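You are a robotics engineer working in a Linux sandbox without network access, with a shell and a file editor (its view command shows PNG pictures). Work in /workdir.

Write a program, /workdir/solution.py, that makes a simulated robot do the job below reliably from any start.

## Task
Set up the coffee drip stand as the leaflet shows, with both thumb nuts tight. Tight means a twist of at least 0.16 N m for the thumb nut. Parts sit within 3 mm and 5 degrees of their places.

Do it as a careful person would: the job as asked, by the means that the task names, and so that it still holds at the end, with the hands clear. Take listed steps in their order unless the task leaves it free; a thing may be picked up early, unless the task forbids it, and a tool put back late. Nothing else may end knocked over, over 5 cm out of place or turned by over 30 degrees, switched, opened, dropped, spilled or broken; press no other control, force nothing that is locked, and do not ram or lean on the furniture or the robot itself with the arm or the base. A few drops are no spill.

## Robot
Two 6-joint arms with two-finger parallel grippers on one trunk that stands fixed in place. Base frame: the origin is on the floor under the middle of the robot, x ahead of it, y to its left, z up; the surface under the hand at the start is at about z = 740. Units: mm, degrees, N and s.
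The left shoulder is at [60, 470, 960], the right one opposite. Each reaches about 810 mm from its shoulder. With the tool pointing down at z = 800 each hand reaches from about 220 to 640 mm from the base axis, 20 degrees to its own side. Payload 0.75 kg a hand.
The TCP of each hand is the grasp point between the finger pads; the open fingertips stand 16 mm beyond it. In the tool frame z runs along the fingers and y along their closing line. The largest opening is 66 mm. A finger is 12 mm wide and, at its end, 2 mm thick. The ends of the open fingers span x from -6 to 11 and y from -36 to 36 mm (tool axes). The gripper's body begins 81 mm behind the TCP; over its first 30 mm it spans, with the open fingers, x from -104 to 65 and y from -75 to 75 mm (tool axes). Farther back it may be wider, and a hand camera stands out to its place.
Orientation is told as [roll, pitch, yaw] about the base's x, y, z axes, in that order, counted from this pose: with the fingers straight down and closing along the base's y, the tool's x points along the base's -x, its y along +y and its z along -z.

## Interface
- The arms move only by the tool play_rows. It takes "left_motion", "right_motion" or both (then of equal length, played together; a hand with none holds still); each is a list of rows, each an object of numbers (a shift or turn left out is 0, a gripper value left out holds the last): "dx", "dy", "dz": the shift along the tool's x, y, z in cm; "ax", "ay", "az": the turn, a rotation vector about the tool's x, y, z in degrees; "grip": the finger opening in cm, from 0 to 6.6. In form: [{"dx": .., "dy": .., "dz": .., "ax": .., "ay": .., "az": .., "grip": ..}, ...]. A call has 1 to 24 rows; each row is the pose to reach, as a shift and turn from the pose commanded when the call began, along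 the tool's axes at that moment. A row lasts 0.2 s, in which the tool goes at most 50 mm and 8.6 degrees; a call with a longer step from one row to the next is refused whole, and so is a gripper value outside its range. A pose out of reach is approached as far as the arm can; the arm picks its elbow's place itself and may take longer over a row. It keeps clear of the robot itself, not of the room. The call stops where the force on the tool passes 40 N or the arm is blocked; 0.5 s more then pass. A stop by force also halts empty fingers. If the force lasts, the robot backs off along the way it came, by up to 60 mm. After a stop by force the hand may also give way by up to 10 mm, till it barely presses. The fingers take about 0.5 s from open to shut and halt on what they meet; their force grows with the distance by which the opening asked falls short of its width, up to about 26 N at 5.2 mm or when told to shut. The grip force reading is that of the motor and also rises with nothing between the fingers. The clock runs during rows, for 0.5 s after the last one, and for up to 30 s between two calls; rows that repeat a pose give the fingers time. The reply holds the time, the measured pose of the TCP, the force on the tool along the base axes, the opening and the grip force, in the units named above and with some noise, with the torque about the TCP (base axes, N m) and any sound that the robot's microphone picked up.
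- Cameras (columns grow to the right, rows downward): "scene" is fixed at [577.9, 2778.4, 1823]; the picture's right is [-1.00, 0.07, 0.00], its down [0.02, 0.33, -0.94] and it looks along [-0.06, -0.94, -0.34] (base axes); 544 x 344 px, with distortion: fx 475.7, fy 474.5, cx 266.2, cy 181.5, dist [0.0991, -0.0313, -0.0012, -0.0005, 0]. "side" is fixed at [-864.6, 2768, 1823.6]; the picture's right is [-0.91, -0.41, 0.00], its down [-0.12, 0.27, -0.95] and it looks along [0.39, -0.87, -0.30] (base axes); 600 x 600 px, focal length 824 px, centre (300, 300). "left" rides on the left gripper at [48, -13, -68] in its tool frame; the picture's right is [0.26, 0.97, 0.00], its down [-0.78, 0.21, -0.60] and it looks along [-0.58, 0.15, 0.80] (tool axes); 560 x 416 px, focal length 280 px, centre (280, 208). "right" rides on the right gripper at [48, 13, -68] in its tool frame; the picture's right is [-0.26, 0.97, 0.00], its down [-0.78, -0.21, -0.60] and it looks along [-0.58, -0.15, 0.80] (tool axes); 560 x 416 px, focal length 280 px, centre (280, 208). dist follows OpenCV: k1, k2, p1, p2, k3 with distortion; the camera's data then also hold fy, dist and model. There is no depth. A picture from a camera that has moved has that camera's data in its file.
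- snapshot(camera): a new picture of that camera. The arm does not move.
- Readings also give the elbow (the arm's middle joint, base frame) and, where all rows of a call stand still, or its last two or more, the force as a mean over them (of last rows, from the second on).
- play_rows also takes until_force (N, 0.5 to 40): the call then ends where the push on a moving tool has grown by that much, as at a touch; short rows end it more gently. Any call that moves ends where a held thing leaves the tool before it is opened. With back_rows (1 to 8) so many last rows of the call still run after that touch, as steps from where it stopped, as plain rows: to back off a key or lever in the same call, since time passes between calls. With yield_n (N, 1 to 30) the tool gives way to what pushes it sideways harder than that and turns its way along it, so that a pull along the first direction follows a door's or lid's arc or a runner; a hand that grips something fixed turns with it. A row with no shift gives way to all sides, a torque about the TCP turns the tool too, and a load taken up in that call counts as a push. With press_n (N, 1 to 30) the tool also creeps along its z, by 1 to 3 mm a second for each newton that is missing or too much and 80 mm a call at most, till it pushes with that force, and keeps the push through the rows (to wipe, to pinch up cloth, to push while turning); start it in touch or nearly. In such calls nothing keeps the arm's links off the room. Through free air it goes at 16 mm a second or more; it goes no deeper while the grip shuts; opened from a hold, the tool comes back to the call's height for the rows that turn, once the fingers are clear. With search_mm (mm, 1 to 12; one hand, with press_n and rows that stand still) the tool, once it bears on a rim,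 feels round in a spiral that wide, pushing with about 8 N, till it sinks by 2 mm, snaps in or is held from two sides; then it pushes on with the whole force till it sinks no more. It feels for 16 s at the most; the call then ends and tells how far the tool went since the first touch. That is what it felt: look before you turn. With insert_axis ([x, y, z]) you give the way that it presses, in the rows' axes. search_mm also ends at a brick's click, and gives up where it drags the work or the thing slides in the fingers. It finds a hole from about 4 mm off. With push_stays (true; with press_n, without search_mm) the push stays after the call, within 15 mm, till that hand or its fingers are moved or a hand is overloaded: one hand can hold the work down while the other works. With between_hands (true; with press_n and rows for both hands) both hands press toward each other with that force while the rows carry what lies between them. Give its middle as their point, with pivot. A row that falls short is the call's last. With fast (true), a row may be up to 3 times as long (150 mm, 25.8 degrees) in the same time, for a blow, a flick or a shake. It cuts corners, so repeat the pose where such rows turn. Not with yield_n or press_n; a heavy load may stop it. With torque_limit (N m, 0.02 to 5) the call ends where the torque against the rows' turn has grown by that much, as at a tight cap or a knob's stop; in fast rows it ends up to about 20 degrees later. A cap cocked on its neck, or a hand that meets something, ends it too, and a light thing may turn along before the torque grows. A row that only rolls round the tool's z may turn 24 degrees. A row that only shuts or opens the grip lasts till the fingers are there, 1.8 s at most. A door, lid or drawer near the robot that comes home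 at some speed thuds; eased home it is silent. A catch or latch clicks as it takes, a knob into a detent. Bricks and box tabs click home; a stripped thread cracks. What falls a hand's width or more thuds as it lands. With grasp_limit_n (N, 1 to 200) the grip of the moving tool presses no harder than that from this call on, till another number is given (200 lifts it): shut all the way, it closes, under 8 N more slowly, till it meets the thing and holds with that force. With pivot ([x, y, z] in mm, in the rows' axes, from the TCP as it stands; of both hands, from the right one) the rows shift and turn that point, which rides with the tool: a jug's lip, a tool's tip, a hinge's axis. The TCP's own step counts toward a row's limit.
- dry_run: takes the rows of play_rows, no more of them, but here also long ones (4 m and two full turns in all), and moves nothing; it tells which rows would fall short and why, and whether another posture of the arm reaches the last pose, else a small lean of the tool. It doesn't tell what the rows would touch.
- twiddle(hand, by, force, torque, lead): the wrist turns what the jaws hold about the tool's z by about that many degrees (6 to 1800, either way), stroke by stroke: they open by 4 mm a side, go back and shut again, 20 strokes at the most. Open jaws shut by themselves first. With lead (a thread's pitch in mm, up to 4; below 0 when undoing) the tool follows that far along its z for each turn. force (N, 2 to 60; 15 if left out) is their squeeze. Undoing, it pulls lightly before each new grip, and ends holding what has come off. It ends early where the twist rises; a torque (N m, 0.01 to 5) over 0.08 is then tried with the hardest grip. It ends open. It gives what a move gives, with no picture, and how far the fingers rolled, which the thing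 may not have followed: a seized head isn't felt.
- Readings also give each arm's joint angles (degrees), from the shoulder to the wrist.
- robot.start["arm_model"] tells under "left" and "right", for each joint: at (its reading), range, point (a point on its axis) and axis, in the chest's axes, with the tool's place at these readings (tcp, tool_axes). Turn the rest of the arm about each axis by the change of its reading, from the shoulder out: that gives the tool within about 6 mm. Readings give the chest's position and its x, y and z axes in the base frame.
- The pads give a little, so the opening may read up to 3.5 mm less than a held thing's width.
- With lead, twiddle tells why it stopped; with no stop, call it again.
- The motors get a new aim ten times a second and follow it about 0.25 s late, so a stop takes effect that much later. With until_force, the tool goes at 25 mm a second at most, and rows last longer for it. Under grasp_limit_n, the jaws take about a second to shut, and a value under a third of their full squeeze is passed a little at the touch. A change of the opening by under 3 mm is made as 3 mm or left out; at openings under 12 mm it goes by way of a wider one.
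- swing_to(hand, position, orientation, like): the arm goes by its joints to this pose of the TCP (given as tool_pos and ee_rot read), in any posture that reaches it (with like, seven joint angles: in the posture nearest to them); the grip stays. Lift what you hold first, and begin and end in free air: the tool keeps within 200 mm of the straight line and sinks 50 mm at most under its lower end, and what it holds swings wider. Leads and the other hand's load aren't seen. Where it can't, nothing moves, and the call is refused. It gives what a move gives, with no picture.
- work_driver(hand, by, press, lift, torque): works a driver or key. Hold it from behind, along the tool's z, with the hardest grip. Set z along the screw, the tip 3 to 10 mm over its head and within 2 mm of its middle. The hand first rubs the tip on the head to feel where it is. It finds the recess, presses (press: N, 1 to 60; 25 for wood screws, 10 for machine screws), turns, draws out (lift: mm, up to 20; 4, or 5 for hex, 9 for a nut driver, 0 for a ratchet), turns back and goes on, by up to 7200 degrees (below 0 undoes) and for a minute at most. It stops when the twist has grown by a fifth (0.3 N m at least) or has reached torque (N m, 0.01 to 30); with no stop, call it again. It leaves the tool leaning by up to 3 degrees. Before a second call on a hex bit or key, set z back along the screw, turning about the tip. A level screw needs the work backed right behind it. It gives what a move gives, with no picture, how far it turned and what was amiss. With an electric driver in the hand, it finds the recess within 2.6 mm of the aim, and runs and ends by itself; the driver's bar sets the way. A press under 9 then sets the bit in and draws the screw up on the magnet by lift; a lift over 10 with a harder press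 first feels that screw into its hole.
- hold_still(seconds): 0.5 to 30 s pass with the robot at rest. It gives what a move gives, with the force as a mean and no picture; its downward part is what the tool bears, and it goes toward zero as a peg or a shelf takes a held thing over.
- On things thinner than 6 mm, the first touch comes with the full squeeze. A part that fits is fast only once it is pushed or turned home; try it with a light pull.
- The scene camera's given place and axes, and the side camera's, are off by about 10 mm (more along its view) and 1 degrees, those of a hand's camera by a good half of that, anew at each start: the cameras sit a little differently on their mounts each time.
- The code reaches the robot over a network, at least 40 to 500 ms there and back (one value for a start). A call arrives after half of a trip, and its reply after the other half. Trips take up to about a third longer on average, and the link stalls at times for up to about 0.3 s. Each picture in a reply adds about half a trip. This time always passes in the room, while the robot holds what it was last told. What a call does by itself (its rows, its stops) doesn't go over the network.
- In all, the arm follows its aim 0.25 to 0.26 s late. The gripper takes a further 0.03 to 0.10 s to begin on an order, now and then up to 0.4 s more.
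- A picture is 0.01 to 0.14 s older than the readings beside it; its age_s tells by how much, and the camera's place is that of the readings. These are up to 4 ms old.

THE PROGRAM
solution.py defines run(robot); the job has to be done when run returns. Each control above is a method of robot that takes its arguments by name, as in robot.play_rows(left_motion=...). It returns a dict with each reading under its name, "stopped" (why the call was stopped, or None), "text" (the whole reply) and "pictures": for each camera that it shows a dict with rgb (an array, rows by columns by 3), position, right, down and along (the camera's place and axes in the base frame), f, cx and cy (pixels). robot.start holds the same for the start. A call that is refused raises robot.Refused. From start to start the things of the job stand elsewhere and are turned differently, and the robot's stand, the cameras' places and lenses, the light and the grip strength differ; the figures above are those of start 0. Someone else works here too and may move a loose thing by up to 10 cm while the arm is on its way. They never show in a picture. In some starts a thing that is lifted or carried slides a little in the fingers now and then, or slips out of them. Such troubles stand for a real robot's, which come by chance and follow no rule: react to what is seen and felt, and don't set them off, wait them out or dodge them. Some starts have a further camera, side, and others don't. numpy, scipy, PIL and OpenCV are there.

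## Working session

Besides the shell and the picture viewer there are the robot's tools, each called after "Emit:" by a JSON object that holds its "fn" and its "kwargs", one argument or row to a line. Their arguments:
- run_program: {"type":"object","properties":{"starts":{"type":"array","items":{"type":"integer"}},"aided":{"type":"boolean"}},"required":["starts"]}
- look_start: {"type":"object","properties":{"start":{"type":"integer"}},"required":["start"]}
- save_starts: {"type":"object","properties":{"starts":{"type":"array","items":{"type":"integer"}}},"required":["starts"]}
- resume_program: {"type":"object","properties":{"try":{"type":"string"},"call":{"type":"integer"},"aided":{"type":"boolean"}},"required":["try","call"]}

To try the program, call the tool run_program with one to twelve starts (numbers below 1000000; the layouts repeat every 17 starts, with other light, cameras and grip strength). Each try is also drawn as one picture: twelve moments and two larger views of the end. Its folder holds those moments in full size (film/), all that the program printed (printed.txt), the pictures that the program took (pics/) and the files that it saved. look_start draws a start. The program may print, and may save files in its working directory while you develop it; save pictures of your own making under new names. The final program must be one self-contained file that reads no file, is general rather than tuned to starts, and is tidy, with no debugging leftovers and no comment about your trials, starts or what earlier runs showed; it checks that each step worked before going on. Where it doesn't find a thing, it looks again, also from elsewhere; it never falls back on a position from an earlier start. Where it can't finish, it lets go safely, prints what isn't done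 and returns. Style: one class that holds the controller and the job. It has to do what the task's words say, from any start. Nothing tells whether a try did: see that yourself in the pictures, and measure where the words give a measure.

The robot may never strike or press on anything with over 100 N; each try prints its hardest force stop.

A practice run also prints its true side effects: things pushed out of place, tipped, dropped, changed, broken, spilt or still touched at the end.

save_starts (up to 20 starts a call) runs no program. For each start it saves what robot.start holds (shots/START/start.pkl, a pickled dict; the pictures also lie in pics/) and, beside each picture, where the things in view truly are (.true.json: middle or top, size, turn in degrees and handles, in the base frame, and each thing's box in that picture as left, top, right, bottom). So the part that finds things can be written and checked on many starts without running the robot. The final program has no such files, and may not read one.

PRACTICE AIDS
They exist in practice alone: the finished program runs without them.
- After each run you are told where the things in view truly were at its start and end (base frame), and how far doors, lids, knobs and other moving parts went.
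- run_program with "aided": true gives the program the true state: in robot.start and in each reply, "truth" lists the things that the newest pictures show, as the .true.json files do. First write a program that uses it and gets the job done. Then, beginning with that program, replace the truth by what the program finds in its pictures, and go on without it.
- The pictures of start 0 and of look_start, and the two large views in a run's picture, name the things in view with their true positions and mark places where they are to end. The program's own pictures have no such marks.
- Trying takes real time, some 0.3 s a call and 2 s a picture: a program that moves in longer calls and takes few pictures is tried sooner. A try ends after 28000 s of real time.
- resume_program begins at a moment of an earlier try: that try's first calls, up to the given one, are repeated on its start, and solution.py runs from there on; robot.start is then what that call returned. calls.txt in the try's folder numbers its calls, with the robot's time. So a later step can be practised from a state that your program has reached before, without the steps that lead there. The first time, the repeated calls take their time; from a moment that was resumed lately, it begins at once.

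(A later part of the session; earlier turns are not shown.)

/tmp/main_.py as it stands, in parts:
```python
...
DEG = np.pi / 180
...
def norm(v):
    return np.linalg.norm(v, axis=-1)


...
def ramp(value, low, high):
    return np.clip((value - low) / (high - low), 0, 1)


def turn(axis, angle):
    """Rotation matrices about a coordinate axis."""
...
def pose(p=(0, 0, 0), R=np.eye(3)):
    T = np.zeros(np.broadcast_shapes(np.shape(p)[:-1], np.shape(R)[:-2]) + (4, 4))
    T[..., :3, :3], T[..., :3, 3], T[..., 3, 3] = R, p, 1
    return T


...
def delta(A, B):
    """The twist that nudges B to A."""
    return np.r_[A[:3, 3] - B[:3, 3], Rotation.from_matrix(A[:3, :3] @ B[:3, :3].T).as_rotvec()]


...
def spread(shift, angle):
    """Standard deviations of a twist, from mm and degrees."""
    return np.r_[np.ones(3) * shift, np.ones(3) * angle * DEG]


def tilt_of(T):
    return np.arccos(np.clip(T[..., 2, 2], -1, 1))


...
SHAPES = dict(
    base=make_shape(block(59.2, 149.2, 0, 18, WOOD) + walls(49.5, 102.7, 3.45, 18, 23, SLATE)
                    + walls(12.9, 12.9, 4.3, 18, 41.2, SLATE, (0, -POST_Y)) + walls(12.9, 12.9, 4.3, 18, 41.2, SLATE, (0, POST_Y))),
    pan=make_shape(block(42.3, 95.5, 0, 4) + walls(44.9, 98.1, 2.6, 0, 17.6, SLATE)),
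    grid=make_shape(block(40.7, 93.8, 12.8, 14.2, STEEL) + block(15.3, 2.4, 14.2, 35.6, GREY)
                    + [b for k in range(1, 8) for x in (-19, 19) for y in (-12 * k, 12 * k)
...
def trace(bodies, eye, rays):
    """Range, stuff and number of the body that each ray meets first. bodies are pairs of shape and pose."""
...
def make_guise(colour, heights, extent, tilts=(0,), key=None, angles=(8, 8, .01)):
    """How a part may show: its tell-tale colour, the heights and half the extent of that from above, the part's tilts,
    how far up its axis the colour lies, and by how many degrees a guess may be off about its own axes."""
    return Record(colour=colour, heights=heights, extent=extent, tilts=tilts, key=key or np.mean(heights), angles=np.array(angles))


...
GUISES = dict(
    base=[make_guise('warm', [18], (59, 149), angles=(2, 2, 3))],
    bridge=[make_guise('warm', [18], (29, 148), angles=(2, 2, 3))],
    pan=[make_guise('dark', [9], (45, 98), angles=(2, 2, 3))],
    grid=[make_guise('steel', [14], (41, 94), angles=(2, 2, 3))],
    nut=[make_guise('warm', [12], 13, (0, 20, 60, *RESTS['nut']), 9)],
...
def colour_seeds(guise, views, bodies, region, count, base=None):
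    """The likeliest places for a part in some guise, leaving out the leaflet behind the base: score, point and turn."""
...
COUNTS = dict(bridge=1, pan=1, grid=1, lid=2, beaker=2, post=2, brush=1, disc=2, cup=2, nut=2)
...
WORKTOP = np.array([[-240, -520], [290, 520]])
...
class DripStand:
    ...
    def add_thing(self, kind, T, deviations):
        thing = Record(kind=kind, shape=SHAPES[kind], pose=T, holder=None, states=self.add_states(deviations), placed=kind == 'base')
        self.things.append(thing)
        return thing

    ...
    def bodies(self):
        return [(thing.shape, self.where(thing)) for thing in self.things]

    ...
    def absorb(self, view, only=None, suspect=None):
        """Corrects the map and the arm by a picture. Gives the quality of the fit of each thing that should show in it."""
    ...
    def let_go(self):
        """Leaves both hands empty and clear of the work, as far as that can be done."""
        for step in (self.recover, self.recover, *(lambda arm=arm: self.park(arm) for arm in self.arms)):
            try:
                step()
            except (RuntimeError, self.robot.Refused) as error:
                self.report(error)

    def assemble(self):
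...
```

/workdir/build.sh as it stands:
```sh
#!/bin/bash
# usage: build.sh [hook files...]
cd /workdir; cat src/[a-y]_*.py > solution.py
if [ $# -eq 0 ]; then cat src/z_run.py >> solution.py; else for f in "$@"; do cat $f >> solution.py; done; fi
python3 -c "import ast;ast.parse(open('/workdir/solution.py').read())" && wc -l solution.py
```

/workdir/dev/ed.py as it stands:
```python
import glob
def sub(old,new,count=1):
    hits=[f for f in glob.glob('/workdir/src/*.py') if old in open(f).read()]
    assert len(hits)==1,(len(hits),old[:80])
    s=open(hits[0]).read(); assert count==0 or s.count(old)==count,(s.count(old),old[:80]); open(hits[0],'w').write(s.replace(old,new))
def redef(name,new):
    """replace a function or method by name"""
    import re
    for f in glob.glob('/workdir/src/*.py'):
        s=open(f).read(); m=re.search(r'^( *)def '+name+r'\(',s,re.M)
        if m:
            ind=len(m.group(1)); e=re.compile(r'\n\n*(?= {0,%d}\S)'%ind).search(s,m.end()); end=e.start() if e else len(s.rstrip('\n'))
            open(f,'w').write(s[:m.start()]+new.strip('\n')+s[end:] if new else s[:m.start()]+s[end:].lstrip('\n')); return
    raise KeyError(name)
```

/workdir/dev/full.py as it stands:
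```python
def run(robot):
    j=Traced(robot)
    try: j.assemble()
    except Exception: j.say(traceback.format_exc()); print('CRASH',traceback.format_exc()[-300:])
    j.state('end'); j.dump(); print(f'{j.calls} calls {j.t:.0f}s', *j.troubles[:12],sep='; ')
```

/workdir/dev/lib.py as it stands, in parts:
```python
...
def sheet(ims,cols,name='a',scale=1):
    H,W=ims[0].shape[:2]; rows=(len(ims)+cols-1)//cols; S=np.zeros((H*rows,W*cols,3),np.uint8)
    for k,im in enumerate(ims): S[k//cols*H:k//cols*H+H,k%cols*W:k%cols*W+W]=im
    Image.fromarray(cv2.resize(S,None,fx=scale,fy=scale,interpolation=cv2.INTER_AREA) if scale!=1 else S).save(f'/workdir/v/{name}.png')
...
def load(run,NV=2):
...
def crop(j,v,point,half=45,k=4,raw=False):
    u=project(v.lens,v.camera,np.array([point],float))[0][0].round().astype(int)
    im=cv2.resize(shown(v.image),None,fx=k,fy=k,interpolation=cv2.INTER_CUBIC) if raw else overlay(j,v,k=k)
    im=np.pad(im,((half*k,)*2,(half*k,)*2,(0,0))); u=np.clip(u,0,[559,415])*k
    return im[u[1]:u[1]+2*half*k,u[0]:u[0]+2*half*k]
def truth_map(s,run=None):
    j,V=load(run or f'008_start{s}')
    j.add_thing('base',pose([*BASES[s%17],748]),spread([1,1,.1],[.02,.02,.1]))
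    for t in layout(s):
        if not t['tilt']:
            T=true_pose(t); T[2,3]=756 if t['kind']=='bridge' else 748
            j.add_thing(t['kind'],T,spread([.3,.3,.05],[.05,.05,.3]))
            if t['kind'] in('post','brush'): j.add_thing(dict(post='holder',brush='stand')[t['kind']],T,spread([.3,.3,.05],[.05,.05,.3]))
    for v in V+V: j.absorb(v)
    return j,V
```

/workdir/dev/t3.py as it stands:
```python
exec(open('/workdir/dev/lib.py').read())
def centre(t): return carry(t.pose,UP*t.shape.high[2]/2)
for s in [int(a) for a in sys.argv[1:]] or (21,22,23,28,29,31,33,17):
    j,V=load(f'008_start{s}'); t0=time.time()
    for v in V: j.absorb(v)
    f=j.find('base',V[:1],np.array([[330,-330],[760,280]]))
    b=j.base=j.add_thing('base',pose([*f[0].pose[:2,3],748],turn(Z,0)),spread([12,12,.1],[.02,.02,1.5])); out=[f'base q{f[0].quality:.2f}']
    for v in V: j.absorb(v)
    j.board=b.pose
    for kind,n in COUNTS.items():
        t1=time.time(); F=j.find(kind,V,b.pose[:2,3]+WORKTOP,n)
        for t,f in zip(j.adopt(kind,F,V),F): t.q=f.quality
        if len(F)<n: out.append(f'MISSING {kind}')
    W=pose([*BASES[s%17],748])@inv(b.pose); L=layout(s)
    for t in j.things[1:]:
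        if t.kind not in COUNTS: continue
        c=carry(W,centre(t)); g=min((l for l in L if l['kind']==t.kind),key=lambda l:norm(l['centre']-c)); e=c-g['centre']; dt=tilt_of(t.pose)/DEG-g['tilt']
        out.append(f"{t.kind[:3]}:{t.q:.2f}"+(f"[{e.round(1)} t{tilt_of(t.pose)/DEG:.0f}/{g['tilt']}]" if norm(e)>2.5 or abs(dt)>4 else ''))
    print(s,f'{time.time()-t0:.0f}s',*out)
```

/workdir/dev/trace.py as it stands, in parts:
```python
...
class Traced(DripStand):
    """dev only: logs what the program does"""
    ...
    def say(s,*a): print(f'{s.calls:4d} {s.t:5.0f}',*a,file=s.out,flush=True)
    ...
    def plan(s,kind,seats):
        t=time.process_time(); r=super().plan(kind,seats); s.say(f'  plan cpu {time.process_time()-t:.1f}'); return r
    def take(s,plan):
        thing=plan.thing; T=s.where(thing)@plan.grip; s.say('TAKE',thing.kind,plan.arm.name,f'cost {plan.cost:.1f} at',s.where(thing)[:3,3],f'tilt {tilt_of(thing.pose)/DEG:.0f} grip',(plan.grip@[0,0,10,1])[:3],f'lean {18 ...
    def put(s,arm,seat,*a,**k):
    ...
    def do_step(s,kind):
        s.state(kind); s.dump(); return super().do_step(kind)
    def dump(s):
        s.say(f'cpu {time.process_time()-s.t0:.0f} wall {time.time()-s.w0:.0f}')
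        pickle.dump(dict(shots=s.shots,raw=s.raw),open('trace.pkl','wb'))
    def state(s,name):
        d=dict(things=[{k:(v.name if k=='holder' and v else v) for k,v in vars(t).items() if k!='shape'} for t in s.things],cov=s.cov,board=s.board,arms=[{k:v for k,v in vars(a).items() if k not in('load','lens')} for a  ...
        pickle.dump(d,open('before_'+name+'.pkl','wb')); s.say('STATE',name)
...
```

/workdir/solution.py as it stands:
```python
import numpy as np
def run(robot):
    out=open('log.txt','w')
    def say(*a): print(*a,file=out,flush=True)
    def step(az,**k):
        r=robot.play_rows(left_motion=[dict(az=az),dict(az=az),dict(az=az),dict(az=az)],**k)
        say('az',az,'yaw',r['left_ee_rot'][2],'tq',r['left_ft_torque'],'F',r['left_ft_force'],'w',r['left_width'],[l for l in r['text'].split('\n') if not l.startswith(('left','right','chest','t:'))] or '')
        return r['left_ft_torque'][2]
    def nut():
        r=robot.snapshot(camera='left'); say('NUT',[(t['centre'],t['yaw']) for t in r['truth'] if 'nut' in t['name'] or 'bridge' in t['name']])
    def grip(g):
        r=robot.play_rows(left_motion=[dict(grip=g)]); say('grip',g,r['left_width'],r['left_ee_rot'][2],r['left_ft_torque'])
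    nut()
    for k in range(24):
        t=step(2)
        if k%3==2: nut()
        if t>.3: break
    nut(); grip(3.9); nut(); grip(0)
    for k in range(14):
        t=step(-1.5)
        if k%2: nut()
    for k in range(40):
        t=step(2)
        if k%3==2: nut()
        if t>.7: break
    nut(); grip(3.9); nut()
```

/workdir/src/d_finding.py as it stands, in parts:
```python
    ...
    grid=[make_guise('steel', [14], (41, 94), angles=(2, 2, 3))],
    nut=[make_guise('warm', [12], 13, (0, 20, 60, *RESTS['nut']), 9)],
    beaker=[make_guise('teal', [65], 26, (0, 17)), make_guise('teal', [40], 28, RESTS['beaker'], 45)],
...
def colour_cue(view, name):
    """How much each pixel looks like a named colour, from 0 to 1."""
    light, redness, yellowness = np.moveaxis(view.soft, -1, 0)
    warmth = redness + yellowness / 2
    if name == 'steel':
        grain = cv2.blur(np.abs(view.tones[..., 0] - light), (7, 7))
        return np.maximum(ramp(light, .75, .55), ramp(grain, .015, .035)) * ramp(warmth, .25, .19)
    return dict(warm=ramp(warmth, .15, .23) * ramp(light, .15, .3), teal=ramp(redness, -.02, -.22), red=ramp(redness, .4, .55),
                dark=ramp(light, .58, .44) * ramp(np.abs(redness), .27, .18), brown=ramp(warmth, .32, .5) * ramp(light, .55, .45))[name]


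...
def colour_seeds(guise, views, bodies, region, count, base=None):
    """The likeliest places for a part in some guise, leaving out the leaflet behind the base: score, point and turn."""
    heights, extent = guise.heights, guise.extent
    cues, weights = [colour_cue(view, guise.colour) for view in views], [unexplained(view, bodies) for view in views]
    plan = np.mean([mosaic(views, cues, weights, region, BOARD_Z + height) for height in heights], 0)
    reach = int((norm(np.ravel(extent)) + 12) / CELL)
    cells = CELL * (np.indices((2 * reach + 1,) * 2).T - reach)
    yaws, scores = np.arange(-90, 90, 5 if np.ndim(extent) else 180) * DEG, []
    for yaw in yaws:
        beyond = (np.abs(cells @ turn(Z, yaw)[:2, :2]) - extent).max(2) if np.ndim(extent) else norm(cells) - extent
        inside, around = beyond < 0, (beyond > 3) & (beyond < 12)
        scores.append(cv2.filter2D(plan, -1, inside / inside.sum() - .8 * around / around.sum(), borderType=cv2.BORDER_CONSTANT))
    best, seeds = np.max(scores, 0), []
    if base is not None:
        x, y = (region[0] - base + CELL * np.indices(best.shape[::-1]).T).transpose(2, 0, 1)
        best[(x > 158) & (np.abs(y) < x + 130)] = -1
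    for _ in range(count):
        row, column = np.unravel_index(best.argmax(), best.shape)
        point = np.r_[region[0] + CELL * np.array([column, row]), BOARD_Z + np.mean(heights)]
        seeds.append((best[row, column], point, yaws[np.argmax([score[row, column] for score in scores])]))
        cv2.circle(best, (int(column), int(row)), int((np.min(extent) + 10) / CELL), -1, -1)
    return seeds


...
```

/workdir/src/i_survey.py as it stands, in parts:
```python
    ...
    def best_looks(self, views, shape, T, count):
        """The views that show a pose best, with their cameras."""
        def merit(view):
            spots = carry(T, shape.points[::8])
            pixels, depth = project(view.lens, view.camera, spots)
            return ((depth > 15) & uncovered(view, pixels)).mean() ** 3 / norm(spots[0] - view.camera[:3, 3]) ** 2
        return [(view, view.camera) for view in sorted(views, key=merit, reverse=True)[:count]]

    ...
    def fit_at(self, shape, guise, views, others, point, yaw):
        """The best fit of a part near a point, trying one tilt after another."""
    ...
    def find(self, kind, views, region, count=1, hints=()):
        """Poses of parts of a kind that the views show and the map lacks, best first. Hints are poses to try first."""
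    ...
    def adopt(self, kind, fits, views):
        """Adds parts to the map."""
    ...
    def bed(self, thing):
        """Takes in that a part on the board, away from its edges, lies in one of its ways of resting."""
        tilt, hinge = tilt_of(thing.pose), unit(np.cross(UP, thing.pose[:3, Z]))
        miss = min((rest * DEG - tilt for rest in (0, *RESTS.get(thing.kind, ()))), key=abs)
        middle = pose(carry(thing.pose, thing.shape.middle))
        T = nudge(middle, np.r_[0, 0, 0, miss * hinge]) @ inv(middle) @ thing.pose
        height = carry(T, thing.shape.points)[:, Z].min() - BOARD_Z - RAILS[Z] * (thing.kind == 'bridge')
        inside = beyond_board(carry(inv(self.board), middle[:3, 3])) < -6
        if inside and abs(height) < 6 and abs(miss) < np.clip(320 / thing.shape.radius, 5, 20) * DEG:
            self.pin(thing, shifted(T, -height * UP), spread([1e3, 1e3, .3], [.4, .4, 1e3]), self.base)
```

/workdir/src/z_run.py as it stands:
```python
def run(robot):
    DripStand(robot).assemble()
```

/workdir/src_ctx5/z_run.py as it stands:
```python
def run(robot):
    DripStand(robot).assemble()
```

```bash
cd /workdir && sed -i 's/if inside and abs(height) < 6 and/if inside and abs(height) < 10 and/' src/i_survey.py && cat > /tmp/q.py <<'EOF'
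exec(open('/workdir/dev/lib.py').read())
s=29
j,V=load(f'008_start{s}')
for v in V: j.absorb(v)
f=j.find('base',V[:1],np.array([[330,-330],[760,280]]))
b=j.base=j.add_thing('base',pose([*f[0].pose[:2,3],748],turn(Z,0)),spread([12,12,.1],[.02,.02,1.5]))
for v in V: j.absorb(v)
j.board=b.pose
for kind,n in COUNTS.items():
    if kind!='nut': j.adopt(kind,j.find(kind,V,b.pose[:2,3]+WORKTOP,n),V)
G=GUISES['nut'][0]
for sc,p,y in colour_seeds(G,V,j.bodies(),b.pose[:2,3]+WORKTOP,5,b.pose[:2,3]):
    f=j.fit_at(SHAPES['nut'],G,V,j.bodies(),p,y); print(round(sc,2),p,round(f.quality,2),f.count,f.pose[:3,3],tilt_of(f.pose)/DEG)
P=np.array([368.6,309,755])+b.pose[:3,3]-[560,15,748]
print(P); sheet([crop(j,v,P,raw=True) for v,_ in j.best_looks(V,SHAPES['nut'],pose(P),4)],4)
EOF
python3 /tmp/q.py
```

```text
0.78 [652.67  89.97 760.  ] 0.77 118.77896851524923 [652.57  88.88 747.15] 3.1462301362182785
0.71 [334.67 387.97 760.  ] 0.12 39.29457146075936 [346.5  382.47 753.54] 91.04808674523107
0.68 [334.67 515.97 760.  ] 0.15 41.07282399076711 [347.4  511.64 753.4 ] 91.38360141313505
0.65 [334.67 347.97 760.  ] 0.17 49.64728295105962 [347.46 341.19 753.38] 89.88420169997272
0.53 [ 408.67 -390.03  760.  ] 0.13 74.16899307659834 [ 423.81 -381.02  750.43] 20.09018759638305
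[371.27 303.97 755.  ]
```

View /workdir/v/a.png

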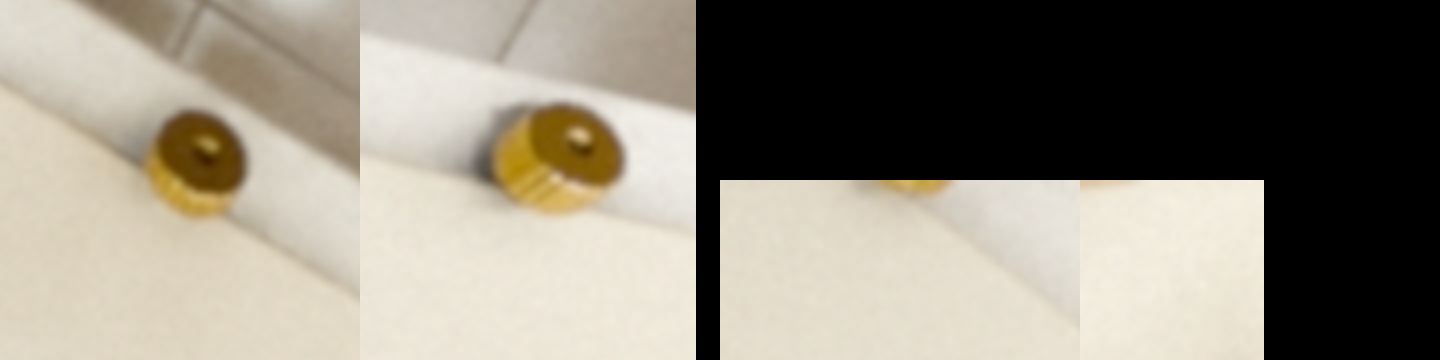

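```bash
cd /workdir && cat > /tmp/e6.py <<'EOF'
exec(open('/workdir/dev/ed.py').read())
sub("best[(x > 158) & (np.abs(y) < x + 130)] = -1","best[(x > 158) & (np.abs(y) < x + 130) | (x < -212)] = -1")
sub("leaving out the leaflet behind the base: score","leaving out the leaflet and the floor: score")
sub("nut=[make_guise('warm',","nut=[make_guise('brass',")
sub("""    return dict(warm=ramp(warmth, .15, .23) * ramp(light, .15, .3), teal=ramp(redness, -.02, -.22), red=ramp(redness, .4, .55),
                dark=ramp(light, .58, .44) * ramp(np.abs(redness), .27, .18), brown=ramp(warmth, .32, .5) * ramp(light, .55, .45))[name]""",
"""    return dict(warm=ramp(warmth, .15, .23) * ramp(light, .15, .3), brass=ramp(yellowness, .2, .5) * ramp(redness, .55, .45),
                teal=ramp(redness, -.02, -.22), red=ramp(redness, .4, .55), brown=ramp(warmth, .32, .5) * ramp(light, .55, .45),
                dark=ramp(light, .58, .44) * ramp(np.abs(redness), .27, .18))[name]""")
EOF
python3 /tmp/e6.py; python3 /tmp/q.py; export OMP_NUM_THREADS=1; (python3 dev/t3.py 21 22 23 28 > /tmp/o1 2>&1 &  python3 dev/t3.py 29 31 33 17 > /tmp/o2 2>&1; wait); cat /tmp/o1 /tmp/o2 | sed 's/bri.*nut:\(.*nut\)/nut:\1/'
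```

```text
0.86 [650.67  87.97 760.  ] 0.76 118.77595420497438 [652.56  88.86 747.18] 3.1540539991147942
0.82 [366.67 303.97 760.  ] 0.68 90.98090982766306 [373.52 305.56 747.21] 49.2965087707015
0.11 [ 406.67 -388.03  760.  ] 0.14 81.77561523131264 [ 423.54 -381.56  750.06] 19.307381109433848
0.09 [ 634.67 -226.03  760.  ] 0.24 85.61094660048067 [ 633.64 -220.15  748.74] 20.945007682057863
0.09 [ 592.67 -272.03  760.  ] 0.2 101.79962053343846 [ 591.29 -264.35  753.2 ] 46.57198506535912
[371.27 303.97 755.  ]
21 23s base q0.81 nut:0.86 nut:0.78[[-0.1 -1.1  4.2] t90/90]
22 24s base q0.83 nut:0.79 nut:0.77[[ 0.5  0.6 -0.5] t16/11]
23 23s base q0.76 nut:0.86 nut:0.76
28 38s base q0.76 nut:0.82 nut:0.77
29 32s base q0.73 nut:0.77 nut:0.68
31 25s base q0.82 nut:0.82 nut:0.70
33 31s base q0.68 nut:0.72 nut:0.66
17 19s base q0.91 nut:0.84 nut:0.84
```

```bash
cd /workdir && python3 - <<'EOF'
s=open('dev/trace.py').read()
s=s.replace("""        s.state(kind); s.dump(); return super().do_step(kind)""","""        s.state(kind); s.dump()
        try: return super().do_step(kind)
        except RuntimeError as e:
            s.say('FAILED',kind,e); s.troubles.insert(0,'FAILED '+kind)
            if kind not in('beaker','nut','disc','lid'): raise
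            s.let_go()""")
s=s.replace("""s.say('TAKE',thing.kind,plan.arm.name,f'cost""","""s.say('TAKE',thing.kind,plan.arm.name,'SKEW' if norm(delta(plan.grip,plan.held))>.01 else '',f'cost""")
open('dev/trace.py','w').write(s)
open('dev/full.py','w').write('''def run(robot):
    j=Traced(robot)
    try: j.assemble()
    except Exception: j.say(traceback.format_exc()); print('CRASH',traceback.format_exc()[-300:])
    j.state('end'); j.dump(); print(f'{j.calls} calls {j.t:.0f}s', *[t[:50] for t in j.troubles[:8]],sep='; ')
''')
EOF
./build.sh dev/trace.py dev/full.py && python3 -m pyflakes solution.py 2>/dev/null | head
```

```text
1863 solution.py
```

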